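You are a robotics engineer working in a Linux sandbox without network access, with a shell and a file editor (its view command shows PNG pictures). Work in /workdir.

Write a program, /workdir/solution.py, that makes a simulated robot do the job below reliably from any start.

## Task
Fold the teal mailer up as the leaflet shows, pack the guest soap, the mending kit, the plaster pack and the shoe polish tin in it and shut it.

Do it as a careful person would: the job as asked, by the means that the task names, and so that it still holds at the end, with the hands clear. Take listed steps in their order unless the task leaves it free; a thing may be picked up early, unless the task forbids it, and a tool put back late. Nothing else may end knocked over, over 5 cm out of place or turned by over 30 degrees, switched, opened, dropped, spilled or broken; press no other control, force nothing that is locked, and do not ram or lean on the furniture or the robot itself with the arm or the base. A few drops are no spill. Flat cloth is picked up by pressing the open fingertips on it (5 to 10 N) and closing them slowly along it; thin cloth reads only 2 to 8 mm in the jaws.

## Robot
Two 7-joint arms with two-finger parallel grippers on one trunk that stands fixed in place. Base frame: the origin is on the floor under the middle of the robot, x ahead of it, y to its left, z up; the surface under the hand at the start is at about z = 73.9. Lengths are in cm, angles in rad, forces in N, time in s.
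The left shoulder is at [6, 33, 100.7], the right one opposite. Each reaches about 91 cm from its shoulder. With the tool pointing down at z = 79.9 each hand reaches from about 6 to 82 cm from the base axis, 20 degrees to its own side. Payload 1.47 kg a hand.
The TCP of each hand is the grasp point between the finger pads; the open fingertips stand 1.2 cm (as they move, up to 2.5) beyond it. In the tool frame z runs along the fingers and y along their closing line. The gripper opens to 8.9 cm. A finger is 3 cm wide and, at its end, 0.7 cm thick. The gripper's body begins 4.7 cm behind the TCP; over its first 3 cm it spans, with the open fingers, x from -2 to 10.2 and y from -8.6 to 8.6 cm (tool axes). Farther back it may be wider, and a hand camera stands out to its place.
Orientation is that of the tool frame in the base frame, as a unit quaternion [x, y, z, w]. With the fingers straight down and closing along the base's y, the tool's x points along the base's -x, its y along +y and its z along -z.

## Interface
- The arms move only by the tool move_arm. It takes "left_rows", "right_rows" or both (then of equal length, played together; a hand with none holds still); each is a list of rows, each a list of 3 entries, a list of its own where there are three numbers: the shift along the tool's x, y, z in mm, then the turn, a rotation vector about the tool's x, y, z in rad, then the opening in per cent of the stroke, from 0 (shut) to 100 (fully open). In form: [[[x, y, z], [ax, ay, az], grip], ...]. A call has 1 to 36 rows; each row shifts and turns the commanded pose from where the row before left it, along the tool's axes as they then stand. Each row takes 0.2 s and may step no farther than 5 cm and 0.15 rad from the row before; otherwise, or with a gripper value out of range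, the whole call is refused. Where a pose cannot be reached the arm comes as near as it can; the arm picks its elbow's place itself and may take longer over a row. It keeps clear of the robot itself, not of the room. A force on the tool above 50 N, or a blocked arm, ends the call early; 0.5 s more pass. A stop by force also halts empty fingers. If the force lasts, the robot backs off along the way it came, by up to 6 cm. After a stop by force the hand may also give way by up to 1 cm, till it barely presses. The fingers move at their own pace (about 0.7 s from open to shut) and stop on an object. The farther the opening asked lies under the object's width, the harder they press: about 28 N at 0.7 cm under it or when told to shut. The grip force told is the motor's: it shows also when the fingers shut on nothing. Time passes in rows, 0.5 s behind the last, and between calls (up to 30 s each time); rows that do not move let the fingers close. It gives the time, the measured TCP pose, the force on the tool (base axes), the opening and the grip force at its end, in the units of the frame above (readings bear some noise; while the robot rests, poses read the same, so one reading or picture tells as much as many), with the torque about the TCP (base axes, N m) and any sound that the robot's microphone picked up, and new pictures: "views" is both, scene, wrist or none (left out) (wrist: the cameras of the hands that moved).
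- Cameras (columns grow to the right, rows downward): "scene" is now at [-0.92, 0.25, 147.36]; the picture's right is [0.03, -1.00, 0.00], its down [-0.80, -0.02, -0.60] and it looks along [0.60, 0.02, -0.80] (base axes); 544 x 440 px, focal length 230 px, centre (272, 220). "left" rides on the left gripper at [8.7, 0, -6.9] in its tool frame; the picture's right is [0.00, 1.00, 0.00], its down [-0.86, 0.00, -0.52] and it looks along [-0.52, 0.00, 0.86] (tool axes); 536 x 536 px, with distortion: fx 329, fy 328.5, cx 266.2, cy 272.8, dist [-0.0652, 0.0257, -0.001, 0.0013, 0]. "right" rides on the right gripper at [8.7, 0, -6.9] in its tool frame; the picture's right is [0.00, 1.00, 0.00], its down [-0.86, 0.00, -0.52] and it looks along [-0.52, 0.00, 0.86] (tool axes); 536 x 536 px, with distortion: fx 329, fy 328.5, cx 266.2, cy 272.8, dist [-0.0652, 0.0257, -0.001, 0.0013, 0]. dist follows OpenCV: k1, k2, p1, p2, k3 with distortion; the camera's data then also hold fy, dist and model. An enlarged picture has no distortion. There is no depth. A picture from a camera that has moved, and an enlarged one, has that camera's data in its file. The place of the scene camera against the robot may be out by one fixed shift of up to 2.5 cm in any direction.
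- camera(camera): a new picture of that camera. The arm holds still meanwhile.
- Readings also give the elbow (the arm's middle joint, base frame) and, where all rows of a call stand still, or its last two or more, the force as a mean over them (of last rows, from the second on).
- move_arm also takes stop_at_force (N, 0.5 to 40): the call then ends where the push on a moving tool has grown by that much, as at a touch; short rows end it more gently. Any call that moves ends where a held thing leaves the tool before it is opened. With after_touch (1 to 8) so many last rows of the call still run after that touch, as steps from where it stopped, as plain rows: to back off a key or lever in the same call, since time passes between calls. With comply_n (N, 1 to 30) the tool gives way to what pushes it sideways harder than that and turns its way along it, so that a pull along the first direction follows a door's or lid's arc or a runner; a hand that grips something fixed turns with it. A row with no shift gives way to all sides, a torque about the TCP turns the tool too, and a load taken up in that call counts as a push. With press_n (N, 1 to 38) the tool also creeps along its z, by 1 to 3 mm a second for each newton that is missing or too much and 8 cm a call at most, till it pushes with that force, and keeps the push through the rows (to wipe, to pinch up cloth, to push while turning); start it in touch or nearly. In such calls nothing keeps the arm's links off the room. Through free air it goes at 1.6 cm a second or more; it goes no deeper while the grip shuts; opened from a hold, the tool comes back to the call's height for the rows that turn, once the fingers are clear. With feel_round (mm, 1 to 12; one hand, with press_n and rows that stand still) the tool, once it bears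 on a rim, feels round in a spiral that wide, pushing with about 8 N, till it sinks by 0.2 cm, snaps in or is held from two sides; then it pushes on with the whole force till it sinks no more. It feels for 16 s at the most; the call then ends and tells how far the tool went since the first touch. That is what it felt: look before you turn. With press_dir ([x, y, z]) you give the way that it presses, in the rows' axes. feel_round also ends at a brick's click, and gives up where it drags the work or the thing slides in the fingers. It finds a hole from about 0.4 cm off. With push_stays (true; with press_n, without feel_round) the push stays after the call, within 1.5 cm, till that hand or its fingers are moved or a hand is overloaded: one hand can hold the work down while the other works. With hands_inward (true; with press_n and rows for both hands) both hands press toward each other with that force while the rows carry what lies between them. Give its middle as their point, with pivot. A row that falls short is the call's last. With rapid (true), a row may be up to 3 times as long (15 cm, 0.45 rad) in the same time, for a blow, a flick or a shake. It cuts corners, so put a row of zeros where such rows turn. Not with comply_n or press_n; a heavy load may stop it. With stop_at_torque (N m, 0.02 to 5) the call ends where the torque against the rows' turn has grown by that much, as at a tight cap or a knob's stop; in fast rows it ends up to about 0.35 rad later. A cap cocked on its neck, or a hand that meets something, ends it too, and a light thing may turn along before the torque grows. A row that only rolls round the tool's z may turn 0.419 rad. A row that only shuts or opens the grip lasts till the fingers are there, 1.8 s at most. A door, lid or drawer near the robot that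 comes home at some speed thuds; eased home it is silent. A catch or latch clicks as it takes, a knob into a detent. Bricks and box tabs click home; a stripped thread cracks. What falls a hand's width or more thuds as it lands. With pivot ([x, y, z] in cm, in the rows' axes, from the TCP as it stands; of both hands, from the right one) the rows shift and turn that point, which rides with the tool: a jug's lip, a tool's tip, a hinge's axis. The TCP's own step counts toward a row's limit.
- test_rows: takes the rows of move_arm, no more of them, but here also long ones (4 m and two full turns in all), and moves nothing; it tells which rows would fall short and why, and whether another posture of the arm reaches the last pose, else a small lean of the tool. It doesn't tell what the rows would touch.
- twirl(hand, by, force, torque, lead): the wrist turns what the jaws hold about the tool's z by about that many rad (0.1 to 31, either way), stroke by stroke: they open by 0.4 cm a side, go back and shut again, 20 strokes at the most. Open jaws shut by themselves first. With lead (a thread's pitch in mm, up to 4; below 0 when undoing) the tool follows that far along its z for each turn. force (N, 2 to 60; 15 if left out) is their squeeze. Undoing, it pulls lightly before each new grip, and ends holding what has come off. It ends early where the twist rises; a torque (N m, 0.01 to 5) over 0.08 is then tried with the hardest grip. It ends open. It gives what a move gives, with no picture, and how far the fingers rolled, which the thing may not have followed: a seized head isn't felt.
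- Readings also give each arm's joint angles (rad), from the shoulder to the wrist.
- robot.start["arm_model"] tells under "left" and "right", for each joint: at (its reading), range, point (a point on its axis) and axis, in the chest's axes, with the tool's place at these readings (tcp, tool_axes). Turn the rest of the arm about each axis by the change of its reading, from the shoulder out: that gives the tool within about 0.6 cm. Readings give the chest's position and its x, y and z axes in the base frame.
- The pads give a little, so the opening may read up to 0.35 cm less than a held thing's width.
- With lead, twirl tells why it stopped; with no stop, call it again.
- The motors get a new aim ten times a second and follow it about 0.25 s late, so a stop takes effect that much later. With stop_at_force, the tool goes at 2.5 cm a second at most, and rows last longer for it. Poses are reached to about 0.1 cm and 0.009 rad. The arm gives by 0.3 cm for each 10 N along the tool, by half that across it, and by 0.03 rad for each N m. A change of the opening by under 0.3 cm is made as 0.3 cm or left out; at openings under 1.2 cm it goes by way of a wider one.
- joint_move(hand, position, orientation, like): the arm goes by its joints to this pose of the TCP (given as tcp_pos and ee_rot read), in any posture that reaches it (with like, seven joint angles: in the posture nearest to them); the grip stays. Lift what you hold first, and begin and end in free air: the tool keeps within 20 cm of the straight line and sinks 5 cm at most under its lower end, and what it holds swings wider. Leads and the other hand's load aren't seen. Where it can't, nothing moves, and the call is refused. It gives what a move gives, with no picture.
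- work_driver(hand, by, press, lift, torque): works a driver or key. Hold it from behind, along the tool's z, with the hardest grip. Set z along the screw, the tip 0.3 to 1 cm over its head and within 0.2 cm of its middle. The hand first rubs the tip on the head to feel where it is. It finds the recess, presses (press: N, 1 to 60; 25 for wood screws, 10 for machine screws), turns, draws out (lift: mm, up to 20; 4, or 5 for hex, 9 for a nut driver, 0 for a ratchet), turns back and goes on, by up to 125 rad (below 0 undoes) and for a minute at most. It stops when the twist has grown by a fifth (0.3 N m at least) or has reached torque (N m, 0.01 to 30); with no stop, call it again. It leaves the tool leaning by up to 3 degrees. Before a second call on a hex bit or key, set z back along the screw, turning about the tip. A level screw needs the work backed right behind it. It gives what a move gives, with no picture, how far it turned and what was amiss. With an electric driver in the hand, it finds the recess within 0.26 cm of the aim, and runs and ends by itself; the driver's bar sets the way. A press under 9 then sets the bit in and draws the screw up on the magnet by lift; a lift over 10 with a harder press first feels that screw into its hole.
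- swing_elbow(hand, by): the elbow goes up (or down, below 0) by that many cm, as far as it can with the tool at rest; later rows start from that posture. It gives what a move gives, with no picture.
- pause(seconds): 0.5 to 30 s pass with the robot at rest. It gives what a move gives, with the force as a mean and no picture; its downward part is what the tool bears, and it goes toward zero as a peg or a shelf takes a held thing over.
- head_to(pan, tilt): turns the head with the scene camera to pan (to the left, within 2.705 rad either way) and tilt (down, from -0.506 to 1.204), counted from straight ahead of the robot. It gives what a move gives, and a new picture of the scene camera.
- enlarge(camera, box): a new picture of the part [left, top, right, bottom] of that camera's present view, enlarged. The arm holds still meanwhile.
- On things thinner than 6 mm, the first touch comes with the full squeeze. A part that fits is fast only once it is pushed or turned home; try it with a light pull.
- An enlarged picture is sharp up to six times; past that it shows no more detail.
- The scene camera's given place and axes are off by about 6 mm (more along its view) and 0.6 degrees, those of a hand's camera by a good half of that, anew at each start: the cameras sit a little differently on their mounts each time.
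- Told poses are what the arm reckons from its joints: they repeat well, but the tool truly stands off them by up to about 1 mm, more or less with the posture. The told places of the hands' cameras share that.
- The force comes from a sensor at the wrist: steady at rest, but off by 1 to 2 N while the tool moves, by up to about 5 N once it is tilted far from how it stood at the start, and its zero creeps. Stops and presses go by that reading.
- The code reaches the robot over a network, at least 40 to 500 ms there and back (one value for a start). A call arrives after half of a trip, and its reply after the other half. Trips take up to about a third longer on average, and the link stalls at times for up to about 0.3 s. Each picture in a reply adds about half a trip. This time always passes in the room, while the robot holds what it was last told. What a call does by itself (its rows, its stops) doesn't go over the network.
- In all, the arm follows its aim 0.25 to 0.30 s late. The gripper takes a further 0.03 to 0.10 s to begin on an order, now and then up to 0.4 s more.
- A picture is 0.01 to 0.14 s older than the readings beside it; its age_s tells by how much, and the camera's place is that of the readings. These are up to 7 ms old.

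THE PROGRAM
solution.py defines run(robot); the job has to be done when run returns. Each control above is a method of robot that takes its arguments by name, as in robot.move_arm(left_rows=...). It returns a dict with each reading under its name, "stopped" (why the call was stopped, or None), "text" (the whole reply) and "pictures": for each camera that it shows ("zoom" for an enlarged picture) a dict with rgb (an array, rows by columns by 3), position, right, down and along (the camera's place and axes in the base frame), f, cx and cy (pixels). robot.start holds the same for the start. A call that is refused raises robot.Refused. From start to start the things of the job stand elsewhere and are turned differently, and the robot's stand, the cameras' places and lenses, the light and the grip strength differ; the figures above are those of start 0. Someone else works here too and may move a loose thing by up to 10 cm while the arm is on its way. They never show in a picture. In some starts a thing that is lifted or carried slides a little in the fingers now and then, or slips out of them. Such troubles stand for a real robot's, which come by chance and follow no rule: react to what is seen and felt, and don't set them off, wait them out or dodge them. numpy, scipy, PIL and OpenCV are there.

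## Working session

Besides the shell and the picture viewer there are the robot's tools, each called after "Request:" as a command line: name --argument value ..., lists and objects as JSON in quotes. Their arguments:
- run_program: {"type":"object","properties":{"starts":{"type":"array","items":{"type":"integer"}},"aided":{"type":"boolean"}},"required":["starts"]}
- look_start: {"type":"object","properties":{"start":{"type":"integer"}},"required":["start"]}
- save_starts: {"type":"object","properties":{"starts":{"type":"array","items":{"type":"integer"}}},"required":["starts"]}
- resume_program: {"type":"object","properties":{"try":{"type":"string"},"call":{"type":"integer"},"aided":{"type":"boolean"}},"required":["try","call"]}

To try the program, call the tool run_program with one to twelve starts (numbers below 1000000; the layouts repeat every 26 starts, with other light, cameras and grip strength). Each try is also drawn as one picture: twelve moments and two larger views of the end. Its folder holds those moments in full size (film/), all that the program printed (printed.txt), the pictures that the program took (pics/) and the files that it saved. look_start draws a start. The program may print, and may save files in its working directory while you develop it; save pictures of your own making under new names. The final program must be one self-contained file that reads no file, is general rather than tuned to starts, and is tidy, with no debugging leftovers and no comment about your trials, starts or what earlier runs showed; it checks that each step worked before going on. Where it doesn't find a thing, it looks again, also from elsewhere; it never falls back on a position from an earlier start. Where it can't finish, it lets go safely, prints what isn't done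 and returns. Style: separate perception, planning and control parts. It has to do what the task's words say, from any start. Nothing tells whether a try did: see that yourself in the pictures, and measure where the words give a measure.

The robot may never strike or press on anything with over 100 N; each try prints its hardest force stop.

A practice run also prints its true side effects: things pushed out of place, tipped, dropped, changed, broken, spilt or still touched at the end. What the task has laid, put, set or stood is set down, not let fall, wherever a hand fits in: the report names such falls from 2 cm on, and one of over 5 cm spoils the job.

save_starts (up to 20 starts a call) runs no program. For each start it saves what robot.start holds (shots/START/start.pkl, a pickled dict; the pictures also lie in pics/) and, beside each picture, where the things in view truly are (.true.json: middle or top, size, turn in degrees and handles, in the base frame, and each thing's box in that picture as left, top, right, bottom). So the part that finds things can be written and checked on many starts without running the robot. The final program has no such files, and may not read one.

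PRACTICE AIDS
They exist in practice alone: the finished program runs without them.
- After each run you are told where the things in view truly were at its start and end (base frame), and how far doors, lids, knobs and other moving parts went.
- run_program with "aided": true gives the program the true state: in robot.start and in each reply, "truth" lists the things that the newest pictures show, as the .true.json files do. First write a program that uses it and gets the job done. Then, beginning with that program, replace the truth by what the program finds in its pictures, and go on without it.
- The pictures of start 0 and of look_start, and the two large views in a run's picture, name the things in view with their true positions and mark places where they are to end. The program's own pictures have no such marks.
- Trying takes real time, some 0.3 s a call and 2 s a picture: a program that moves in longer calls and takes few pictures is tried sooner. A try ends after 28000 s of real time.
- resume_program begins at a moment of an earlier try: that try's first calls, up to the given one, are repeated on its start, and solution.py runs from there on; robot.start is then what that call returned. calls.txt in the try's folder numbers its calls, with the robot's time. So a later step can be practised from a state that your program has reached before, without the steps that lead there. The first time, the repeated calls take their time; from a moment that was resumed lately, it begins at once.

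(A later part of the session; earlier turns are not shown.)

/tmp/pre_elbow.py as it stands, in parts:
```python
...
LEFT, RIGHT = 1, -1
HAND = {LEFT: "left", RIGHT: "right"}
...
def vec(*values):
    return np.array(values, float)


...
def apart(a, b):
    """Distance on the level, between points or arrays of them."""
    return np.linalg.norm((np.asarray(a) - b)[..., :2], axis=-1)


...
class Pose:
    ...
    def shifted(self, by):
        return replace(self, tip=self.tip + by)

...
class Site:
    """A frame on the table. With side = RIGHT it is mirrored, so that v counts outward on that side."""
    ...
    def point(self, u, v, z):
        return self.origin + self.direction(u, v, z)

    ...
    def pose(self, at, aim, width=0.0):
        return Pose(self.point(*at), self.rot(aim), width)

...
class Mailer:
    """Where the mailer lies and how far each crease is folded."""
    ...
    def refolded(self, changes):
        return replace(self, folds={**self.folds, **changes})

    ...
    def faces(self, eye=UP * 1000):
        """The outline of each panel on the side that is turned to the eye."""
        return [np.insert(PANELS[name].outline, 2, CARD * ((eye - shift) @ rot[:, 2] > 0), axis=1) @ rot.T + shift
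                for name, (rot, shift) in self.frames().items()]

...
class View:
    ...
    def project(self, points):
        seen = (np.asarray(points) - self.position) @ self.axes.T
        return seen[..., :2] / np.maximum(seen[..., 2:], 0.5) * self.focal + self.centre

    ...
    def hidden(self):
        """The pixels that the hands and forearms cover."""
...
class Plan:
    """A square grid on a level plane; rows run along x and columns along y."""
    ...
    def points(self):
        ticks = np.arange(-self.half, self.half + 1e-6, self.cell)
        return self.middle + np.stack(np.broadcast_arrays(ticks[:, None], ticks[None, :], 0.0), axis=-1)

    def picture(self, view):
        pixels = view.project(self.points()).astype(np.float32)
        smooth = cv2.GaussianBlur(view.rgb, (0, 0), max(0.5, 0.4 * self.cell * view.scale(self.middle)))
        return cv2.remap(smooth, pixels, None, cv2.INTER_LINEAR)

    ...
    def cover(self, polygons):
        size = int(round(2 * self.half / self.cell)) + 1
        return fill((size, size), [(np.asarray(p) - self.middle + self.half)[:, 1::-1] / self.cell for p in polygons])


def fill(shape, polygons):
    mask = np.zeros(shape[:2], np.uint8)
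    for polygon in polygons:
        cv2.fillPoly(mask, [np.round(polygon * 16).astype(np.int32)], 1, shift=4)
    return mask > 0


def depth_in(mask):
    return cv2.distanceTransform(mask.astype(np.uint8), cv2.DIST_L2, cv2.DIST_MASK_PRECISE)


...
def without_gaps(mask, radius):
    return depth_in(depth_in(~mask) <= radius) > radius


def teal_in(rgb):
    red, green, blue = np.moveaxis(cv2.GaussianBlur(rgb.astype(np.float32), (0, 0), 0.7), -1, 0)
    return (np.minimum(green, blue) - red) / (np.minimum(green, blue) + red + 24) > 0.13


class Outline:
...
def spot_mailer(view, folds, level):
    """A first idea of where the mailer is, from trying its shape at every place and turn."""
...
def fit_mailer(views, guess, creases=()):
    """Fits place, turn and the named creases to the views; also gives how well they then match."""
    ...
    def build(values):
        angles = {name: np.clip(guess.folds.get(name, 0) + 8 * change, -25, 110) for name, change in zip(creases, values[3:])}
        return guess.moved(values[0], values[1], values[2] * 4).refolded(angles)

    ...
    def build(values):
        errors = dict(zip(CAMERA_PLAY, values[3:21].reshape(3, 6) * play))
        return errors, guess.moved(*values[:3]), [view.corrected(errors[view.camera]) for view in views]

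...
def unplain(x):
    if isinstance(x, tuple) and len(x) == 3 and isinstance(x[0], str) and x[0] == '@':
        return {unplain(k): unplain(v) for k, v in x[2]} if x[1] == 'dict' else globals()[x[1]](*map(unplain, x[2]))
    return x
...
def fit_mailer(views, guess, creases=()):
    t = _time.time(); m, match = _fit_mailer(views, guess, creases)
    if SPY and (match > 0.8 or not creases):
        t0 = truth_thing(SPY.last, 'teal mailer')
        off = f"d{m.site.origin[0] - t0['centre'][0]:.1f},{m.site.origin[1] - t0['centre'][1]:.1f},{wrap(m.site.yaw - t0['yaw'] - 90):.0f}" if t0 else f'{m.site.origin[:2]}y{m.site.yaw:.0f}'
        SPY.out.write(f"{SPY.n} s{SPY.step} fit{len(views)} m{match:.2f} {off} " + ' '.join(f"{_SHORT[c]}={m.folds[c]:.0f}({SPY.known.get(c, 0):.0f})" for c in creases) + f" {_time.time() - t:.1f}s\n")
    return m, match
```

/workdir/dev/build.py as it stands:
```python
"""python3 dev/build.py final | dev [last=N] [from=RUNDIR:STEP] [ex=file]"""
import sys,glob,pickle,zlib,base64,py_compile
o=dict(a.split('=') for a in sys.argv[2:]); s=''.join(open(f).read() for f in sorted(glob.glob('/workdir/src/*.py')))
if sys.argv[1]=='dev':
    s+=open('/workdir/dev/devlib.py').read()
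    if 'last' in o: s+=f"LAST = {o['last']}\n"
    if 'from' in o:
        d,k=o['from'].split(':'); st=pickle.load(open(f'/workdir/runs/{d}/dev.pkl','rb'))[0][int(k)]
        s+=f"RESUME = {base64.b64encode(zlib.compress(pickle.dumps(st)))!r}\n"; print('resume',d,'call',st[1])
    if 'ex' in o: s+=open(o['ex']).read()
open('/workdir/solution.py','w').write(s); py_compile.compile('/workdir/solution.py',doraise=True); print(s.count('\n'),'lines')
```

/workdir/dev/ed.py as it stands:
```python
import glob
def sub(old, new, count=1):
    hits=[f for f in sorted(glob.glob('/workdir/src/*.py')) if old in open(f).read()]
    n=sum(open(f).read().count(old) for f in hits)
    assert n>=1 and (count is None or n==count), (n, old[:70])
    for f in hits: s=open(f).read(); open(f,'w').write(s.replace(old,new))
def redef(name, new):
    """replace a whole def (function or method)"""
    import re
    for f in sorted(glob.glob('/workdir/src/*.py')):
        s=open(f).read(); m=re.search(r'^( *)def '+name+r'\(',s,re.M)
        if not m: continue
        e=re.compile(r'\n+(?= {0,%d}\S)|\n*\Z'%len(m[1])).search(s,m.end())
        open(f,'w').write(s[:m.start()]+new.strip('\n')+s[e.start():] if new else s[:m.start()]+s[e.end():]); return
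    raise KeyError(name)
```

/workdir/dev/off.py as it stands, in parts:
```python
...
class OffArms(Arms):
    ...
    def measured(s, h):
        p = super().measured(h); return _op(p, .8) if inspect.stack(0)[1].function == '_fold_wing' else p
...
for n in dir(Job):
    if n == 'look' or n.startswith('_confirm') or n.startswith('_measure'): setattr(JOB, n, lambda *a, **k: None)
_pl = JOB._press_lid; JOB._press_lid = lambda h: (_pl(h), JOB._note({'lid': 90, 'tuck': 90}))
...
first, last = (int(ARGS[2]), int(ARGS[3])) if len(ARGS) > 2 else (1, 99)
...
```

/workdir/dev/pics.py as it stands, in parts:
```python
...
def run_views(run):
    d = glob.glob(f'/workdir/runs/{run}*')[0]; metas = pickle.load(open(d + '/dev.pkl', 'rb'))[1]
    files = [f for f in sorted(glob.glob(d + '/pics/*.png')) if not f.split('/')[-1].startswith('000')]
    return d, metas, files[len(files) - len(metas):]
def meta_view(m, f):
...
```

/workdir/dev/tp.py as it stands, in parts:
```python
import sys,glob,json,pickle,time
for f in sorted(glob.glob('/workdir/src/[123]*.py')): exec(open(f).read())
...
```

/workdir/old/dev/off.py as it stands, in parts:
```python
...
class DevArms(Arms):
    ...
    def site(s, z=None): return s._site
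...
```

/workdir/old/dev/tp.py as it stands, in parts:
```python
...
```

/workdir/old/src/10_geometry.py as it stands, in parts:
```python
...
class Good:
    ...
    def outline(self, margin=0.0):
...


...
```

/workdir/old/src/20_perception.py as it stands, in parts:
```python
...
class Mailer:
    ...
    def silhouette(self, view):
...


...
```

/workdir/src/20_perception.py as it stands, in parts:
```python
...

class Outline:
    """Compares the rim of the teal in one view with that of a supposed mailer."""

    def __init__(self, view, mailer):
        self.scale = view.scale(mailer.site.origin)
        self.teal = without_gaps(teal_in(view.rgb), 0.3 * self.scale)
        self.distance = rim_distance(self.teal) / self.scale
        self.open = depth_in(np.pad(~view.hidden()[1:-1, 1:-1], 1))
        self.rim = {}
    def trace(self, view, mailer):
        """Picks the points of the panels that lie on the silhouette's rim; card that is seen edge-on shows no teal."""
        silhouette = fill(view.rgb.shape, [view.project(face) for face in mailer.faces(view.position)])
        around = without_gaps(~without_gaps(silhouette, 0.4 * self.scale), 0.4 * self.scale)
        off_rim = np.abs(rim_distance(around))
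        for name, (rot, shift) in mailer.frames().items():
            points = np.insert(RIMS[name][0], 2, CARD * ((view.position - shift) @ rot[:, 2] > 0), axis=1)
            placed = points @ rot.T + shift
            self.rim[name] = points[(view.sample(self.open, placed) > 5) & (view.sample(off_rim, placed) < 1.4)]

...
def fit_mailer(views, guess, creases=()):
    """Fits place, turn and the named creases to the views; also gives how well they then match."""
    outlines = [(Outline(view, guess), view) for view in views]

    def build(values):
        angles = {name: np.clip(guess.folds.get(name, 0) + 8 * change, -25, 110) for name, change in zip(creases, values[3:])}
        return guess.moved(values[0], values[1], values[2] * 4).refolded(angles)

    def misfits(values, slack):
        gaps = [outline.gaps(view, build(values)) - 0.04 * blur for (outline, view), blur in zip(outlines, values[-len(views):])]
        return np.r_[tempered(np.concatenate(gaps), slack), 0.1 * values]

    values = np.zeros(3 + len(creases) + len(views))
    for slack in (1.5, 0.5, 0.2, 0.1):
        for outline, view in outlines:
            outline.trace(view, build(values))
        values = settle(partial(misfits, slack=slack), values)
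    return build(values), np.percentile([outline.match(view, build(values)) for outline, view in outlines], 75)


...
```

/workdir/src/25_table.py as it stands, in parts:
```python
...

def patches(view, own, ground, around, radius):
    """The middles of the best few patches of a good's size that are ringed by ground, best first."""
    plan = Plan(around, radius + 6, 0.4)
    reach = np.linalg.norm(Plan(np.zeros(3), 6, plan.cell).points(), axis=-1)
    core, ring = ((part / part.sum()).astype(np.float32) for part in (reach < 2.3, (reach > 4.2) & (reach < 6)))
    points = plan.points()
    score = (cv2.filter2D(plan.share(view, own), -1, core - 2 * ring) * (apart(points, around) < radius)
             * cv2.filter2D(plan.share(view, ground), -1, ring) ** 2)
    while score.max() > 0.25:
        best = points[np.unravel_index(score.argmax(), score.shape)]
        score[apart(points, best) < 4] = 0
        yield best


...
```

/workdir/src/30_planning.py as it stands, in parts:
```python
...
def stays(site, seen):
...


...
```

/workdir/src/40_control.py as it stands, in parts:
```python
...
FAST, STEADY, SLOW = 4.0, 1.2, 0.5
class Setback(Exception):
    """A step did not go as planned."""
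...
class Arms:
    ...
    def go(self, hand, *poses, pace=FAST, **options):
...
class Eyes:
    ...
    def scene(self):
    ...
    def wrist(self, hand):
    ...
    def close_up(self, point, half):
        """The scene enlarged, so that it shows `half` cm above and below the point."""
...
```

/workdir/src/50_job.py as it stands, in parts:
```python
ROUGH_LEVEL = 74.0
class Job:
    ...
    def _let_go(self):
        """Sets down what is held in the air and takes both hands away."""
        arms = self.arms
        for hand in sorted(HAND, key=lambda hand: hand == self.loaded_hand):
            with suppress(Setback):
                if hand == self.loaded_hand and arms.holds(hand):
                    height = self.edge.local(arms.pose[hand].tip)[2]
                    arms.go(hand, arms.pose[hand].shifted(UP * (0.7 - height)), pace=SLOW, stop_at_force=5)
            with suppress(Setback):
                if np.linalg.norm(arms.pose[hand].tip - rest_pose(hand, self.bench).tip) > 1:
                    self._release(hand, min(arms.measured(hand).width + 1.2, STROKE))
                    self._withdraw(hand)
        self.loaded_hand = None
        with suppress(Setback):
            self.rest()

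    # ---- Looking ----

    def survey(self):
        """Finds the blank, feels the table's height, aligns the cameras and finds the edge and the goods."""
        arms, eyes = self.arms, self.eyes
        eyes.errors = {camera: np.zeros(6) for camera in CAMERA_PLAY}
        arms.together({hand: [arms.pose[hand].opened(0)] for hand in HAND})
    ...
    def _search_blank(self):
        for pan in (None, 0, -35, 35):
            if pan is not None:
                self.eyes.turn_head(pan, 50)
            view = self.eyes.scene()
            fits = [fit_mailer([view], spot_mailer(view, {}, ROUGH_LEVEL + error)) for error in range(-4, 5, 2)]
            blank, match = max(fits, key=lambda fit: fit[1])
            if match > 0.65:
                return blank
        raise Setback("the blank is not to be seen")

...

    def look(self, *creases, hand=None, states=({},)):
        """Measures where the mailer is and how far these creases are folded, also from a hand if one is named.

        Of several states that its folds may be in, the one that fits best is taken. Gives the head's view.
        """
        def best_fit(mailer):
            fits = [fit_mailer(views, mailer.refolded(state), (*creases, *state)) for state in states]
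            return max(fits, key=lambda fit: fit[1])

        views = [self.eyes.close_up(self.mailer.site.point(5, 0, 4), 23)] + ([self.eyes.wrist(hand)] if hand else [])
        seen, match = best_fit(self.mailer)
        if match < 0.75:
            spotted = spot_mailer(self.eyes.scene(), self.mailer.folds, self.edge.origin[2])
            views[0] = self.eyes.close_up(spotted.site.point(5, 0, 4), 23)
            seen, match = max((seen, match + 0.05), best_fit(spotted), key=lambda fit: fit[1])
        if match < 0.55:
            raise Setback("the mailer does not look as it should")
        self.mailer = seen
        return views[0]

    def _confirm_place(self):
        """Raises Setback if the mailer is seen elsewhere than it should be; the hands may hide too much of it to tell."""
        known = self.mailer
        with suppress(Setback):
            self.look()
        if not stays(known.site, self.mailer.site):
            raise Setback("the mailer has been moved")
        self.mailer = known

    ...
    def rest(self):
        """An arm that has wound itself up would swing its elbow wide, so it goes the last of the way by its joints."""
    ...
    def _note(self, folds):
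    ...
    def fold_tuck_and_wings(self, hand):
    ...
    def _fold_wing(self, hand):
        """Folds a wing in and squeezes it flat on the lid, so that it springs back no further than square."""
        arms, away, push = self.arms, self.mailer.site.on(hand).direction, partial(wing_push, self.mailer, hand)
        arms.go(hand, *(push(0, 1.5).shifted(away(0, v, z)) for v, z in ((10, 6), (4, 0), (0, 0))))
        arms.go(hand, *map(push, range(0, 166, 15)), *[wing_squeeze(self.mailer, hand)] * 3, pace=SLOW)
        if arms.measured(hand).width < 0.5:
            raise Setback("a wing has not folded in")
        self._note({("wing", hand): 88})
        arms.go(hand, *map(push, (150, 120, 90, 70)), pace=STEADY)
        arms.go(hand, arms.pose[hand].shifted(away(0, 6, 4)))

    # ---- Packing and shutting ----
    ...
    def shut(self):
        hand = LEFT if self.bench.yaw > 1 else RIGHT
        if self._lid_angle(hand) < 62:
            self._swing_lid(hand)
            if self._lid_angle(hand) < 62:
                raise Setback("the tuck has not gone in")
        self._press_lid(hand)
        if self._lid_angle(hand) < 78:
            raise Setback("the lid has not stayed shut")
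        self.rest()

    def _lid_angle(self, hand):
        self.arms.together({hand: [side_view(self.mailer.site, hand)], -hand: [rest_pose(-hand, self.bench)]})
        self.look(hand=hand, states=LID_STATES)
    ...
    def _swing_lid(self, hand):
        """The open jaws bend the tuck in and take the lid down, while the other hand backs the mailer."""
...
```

```bash
cd /workdir && cat > /tmp/e.py <<'E'
exec(open('/workdir/dev/ed.py').read())
redef('spot_mailer','''def spot_mailer(view, last, radius, swing):
    """A first idea of where the mailer is, from trying its shape at every place and turn this near to the last."""
    plan = Plan(last.site.origin, 80, 1.0)
    teal, near = teal_in(plan.picture(view)).astype(np.float32), apart(plan.points(), plan.middle) < radius
    best = (-np.inf, None)
    for yaw in last.site.yaw + np.arange(-swing, swing, 6):
        rays = [face - view.position for face in Mailer(Site(plan.middle, yaw), last.folds).faces(view.position)]
        drop = (plan.middle - view.position)[2]
        shadow = replace(plan, half=45).cover([view.position + ray * drop / ray[:, 2:] for ray in rays])
        pattern = (2.0 * shadow - (depth_in(~shadow) < 4)).astype(np.float32)
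        score = near * cv2.filter2D(teal, -1, pattern, borderType=cv2.BORDER_CONSTANT) - 0.4 * shadow.sum()
        if score.max() > best[0]:
            best = score.max(), Site(plan.points()[np.unravel_index(score.argmax(), score.shape)], yaw)
    return replace(last, site=best[1])
''')
sub('''            fits = [fit_mailer([view], spot_mailer(view, {}, ROUGH_LEVEL + error)) for error in range(-4, 5, 2)]
''','''            guesses = (Mailer(Site(vec(55, 0, ROUGH_LEVEL + error), 0), {}) for error in range(-4, 5, 2))
            fits = [fit_mailer([view], spot_mailer(view, guess, 80, 180)) for guess in guesses]
''')
sub('''    return build(values), np.percentile([outline.match(view, build(values)) for outline, view in outlines], 75)
''','''    if np.hypot(*values[:2]) > 12 or abs(values[2]) > 10:
        return guess, 0.0
    return build(values), np.percentile([outline.match(view, build(values)) for outline, view in outlines], 75)
''')
redef('look','''    def look(self, *creases, hand=None, states=({},)):
        """Measures where the mailer is and how far these creases are folded, also from a hand if one is named.

        Of several states that its folds may be in, the one that fits best is taken. Gives the head's view.
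        """
        seen, match, view = self._sight_mailer(creases, hand, states)
        if match < 0.55:
            raise Setback("the mailer does not look as it should")
        self.mailer = seen
        return view

    def _sight_mailer(self, creases=(), hand=None, states=({},)):
        def best_fit(mailer):
            fits = [fit_mailer(views, mailer.refolded(state), (*creases, *state)) for state in states]
            return max(fits, key=lambda fit: fit[1])

        views = [self.eyes.close_up(self.mailer.site.point(5, 0, 4), 23)] + ([self.eyes.wrist(hand)] if hand else [])
        seen, match = best_fit(self.mailer)
        if match < 0.75:
            spotted = spot_mailer(self.eyes.scene(), self.mailer, 22, 60)
            views[0] = self.eyes.close_up(spotted.site.point(5, 0, 4), 23)
            seen, match = max((seen, match + 0.05), best_fit(spotted), key=lambda fit: fit[1])
        return seen, match, views[0]
''')
redef('_confirm_place','''    def _confirm_place(self):
        """Raises Setback if the mailer is plainly seen beside its place; the arms may hide too much of it to tell."""
        seen, match, _ = self._sight_mailer()
        known = self.mailer.site
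        if match > 0.7 and not stays(known, seen.site) and apart(known.origin, seen.site.origin) < 14:
            raise Setback("the mailer has been moved")
''')
sub('''def patches(view, own, ground, around, radius):''','''def wing_sticks_out(view, mailer):
    """Whether teal shows beside the lid, where a wing would be that is not folded in."""
    flat, askew, square = (silhouette(view, mailer.refolded({("wing", side): angle for side in HAND}))
                           for angle in (0, 50, 90))
    scale = view.scale(mailer.site.origin)
    outside = (flat | askew) & (depth_in(~square) > 0.6 * scale) & ~view.hidden()
    return np.sum(outside & teal_in(view.rgb)) > 4 * scale ** 2


def patches(view, own, ground, around, radius):''')
sub('''class Outline:''','''def silhouette(view, mailer):
    return fill(view.rgb.shape, [view.project(face) for face in mailer.faces(view.position)])


class Outline:''')
sub('''        silhouette = fill(view.rgb.shape, [view.project(face) for face in mailer.faces(view.position)])
        around = without_gaps(~without_gaps(silhouette, 0.4''','''        around = without_gaps(~without_gaps(silhouette(view, mailer), 0.4''')
sub('''        self.rest()
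        self.look("lid", "tuck")
''','''        self.rest()
        if self._wing_is_out("lid", "tuck"):
            raise Setback("a wing has not stayed folded in")

    def _wing_is_out(self, *creases):
        view = self.look(*creases)
        return wing_sticks_out(view, self.mailer)
''')
sub('''        if arms.measured(hand).width < 0.5:
            raise Setback("a wing has not folded in")
        self._note({("wing", hand): 88})
        arms.go(hand, *map(push, (150, 120, 90, 70)), pace=STEADY)
        arms.go(hand, arms.pose[hand].shifted(away(0, 6, 4)))
''','''        squeezed = arms.measured(hand).width
        arms.go(hand, *map(push, (150, 120, 90, 70)), pace=STEADY)
        arms.go(hand, arms.pose[hand].shifted(away(0, 6, 4)))
        if not 0.5 < squeezed < 1.3:
            raise Setback("a wing has not folded in")
        self._note({("wing", hand): 88})
''')
sub('''        if self._lid_angle(hand) < 62:
            self._swing_lid(hand)
''','''        if self._lid_angle(hand) < 62:
            if self._wing_is_out():
                self.rest()
                self.fold_tuck_and_wings(LEFT)
            self._swing_lid(hand)
''')
sub('''            raise Setback("the lid has not stayed shut")
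        self.rest()
''','''            raise Setback("the lid has not stayed shut")
        self.rest()
        if self._wing_is_out():
            raise Setback("a wing is caught outside")
''')
E
python3 /tmp/e.py && sed -i "s/if n == 'look' or/if n in ('look', '_wing_is_out') or/" dev/off.py && sed -i "s#d = glob.glob(f'/workdir/runs/{run}\*')\[0\]#d = sorted(glob.glob(f'/workdir/runs/{run}*'))[0]#" dev/pics.py && grep -n "spot_mailer" dev/*.py | cut -c1-120; for r in 047_start8 047_start9 047_start15 047_start19; do echo $r; grep -E "left the tool" runs/$r/trace.txt | awk '{print $1,$2,$4}' | paste -sd' '; done; dev/t 047_start19 '1|9' 3 | grep -E "_reach_for|_pick" | cut -c1-90 | head
```

```text
dev/t_cal.py:6:    g,_=fit_mailer(V[0],spot_mailer(V[0],{},L['level'])); t=time.time()
047_start8
197 s7 _roll_side:1721 264 s10 pack:1830
047_start9
33 s1 _set_aside:1568 191 s6 _roll_side:1721
047_start15
38 s1 _set_aside:1568 167 s6 _roll_side:1721
047_start19
200 s6 _roll_side:1721 224 s7 _roll_side:1721
37 _reach_for:588 gu[43.5,32.1,74.0]y-151t0 me[57.3,33.4,73.9]y-10t0 pl[80.4,-27.0,73.9]y5
39 _pick:599 gu[43.5,32.1,74.0]y-151t0 me[57.3,33.4,73.9]y-10t0 pl[80.4,-27.0,73.9]y58t0 s
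40 _pick:600 gu[43.5,32.1,74.0]y-151t0 me[57.3,33.4,73.9]y-10t0 pl[80.4,-27.0,73.9]y58t0 s
41 _pick:601 gu[43.5,32.1,74.0]y-151t0 me[57.3,33.4,74.2]y-10t0 pl[80.4,-27.0,73.9]y58t0 s
47 _reach_for:588 gu[43.5,32.1,74.0]y-151t0 me[57.3,35.8,73.9]y-10t0 pl[80.4,-27.0,73.9]y5
49 _pick:599 gu[42.8,29.0,74.0]y-149t0 me[57.3,35.8,73.9]y-10t0 pl[80.4,-27.0,73.9]y58t0 s
50 _pick:600 gu[41.3,23.1,74.0]y-151t0 me[57.3,35.8,73.9]y-10t0 pl[80.4,-27.0,73.9]y58t0 s
51 _pick:601 gu[41.3,23.1,74.0]y-151t0 me[57.3,35.8,73.9]y-10t0 pl[80.4,-27.0,73.9]y58t0 s
54 _reach_for:588 gu[41.3,23.1,74.0]y-151t0 me[57.3,35.8,73.9]y-10t0 pl[80.4,-27.0,73.9]y5
62 _reach_for:588 gu[41.3,23.1,74.0]y-151t0 me[57.3,35.8,73.9]y-10t0 pl[80.4,-27.0,73.9]y5
```

```bash
cd /workdir && for r in runs/04[2-7]*; do grep -E "(pack|_set_aside|_set_down|fold_back_wall):[0-9]+ .*left the tool" $r/trace.txt | awk -F' ## ' -v r=$r '{split($1,a," "); match($1,/row [0-9]+ .[a-z]+/); print r,a[1],a[2],a[4],substr($1,RSTART,RLENGTH),$2,$3}' | sed -E 's/\[[-0-9.]+(,[-0-9.]+){6}\]//g' | cut -c6-260; done
```

```text
042_start0 249 s10 pack:1784 row 21 (left [49.15,1.84,85.49]g0 [50.52,-44.11,98.0]g23 gu[54.5,4.2,75.1]y89t0 me[50.4,16.2,74.7]y-102t180 pl[44.1,-35.5,74.7]y-76t0 sh[64.4,-31.6,74.7]y-98t0
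042_start0 300 s12 pack:1784 row 9 (right [50.7,44.1,97.98]g23 [51.63,-27.1,80.21]g0 gu[54.5,4.4,75.1]y89t0 me[50.2,3.8,75.0]y89t180 pl[54.5,-3.8,75.0]y91t0 sh[58.7,-29.7,74.7]y-91t0
042_start5 238 s10 pack:1784 row 11 (left [48.68,28.46,80.51]g0 [50.7,-44.03,98.14]g24 gu[51.7,4.5,75.7]y90t0 me[53.4,33.2,75.4]y-59t0 pl[46.4,-35.4,75.4]y122t0 sh[58.7,-34.1,75.4]y-130t0
042_start5 266 s11 pack:1784 row 12 (right [50.7,44.09,98.06]g21 [46.66,-32.07,80.31]g0 gu[51.7,4.5,75.7]y90t0 me[47.3,4.2,75.7]y-89t0 pl[46.4,-32.7,75.4]y156t0 sh[58.7,-34.1,75.4]y-130t0
043_start13 254 s11 pack:1785 row 17 (right [50.56,44.14,98.04]g21 [49.38,-20.32,83.94]g0 gu[55.5,4.4,74.9]y-91t0 me[51.2,4.2,74.8]y-90t0 pl[50.6,-27.2,74.5]y-88t0 sh[45.2,-34.6,74.5]y43t0
045_start7 247 s9 pack:1809 row 20 (left [47.57,28.74,79.48]g0 [50.55,-44.15,98.17]g23 gu[47.4,29.7,74.3]y-31t0 me[67.0,28.9,74.2]y171t0 sh[61.1,-34.3,74.2]y23t0
046_start14 305 s12 pack:1809 row 13 (right [50.65,44.11,98.03]g23 [50.79,-21.28,83.99]g0 gu[55.2,4.8,75.6]y91t0 me[50.8,4.0,75.5]y-87t0 pl[55.7,-3.5,75.5]y92t0 sh[52.3,-28.7,75.2]y-155t0
047_start15 38 s1 _set_aside:1568 row 10 (left [66.68,28.7,77.45]g0 [50.63,-44.14,98.02]g19 gu[54.0,42.5,74.4]y113t0 me[66.8,28.5,74.4]y-136t0 pl[76.0,-41.8,74.4]y-41t0 sh[81.6,-32.3,74.4]y69t0
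047_start8 264 s10 pack:1830 row 12 (left [51.95,33.29,80.09]g0 [50.62,-44.1,98.06]g23 gu[51.1,4.4,75.4]y87t0 me[56.5,39.9,75.0]y125t0 pl[51.4,-35.9,75.0]y-97t0 sh[61.5,-30.4,75.0]y168t0
047_start9 33 s1 _set_aside:1568 row 4 (right [51.93,35.64,98.13]g23 [26.82,-56.42,78.49]g2 gu[60.3,-8.4,75.4]y147t0 me[82.6,-22.5,75.3]y73t0 pl[38.5,-61.3,75.3]y-61t0 sh[27.0,-56.5,75.3]y121t0
```

```bash
cd /workdir; python3 dev/off.py 40 0 8 13 | tail -3; python3 - <<'E'
exec(open('/workdir/dev/pics.py').read())
d,metas,files=run_views('047_start16')
for m,f in zip(metas,files):
    if m['call'] in (300,301,302,311) or m is metas[0]:
        v=meta_view(m,f)
        if m is metas[0]: s=spot_mailer(v,Mailer(Site(vec(55,0,74),0),{}),80,180); print(s.site, fit_mailer([v],s)); continue
        g=unplain([x for x in metas if x['call']==300][0]['mailer'])
        if v.focal[0]<300: s=spot_mailer(v,g,22,60); print(m['call'],s.site)
        else: r=fit_mailer([v],g if m['call']==300 else s); print(m['call'],r[0].site,r[1])
E
python3 dev/build.py dev
```

```text
  _release 336  r.body/front:0.3@0
13 shutting the lid 295s
343s
Site(origin=array([56.,  0., 74.]), yaw=np.int64(6), side=1) (Mailer(site=Site(origin=array([57.31,  0.52, 74.  ]), yaw=np.float64(4.226031880343774), side=1), folds={}), np.float64(0.696551724137931))
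300 Site(origin=array([51.75, -0.05, 73.89]), yaw=np.float64(-2.1846863420390816), side=1) 0.0
301 Site(origin=array([-28.25, -80.05,  73.89]), yaw=np.float64(-62.18468634203908), side=1)
302 Site(origin=array([-28.25, -80.05,  73.89]), yaw=np.float64(-62.18468634203908), side=1) 0.0
311 Site(origin=array([51.75, -0.05, 73.89]), yaw=np.float64(9.815313657960917), side=1)
2017 lines
```

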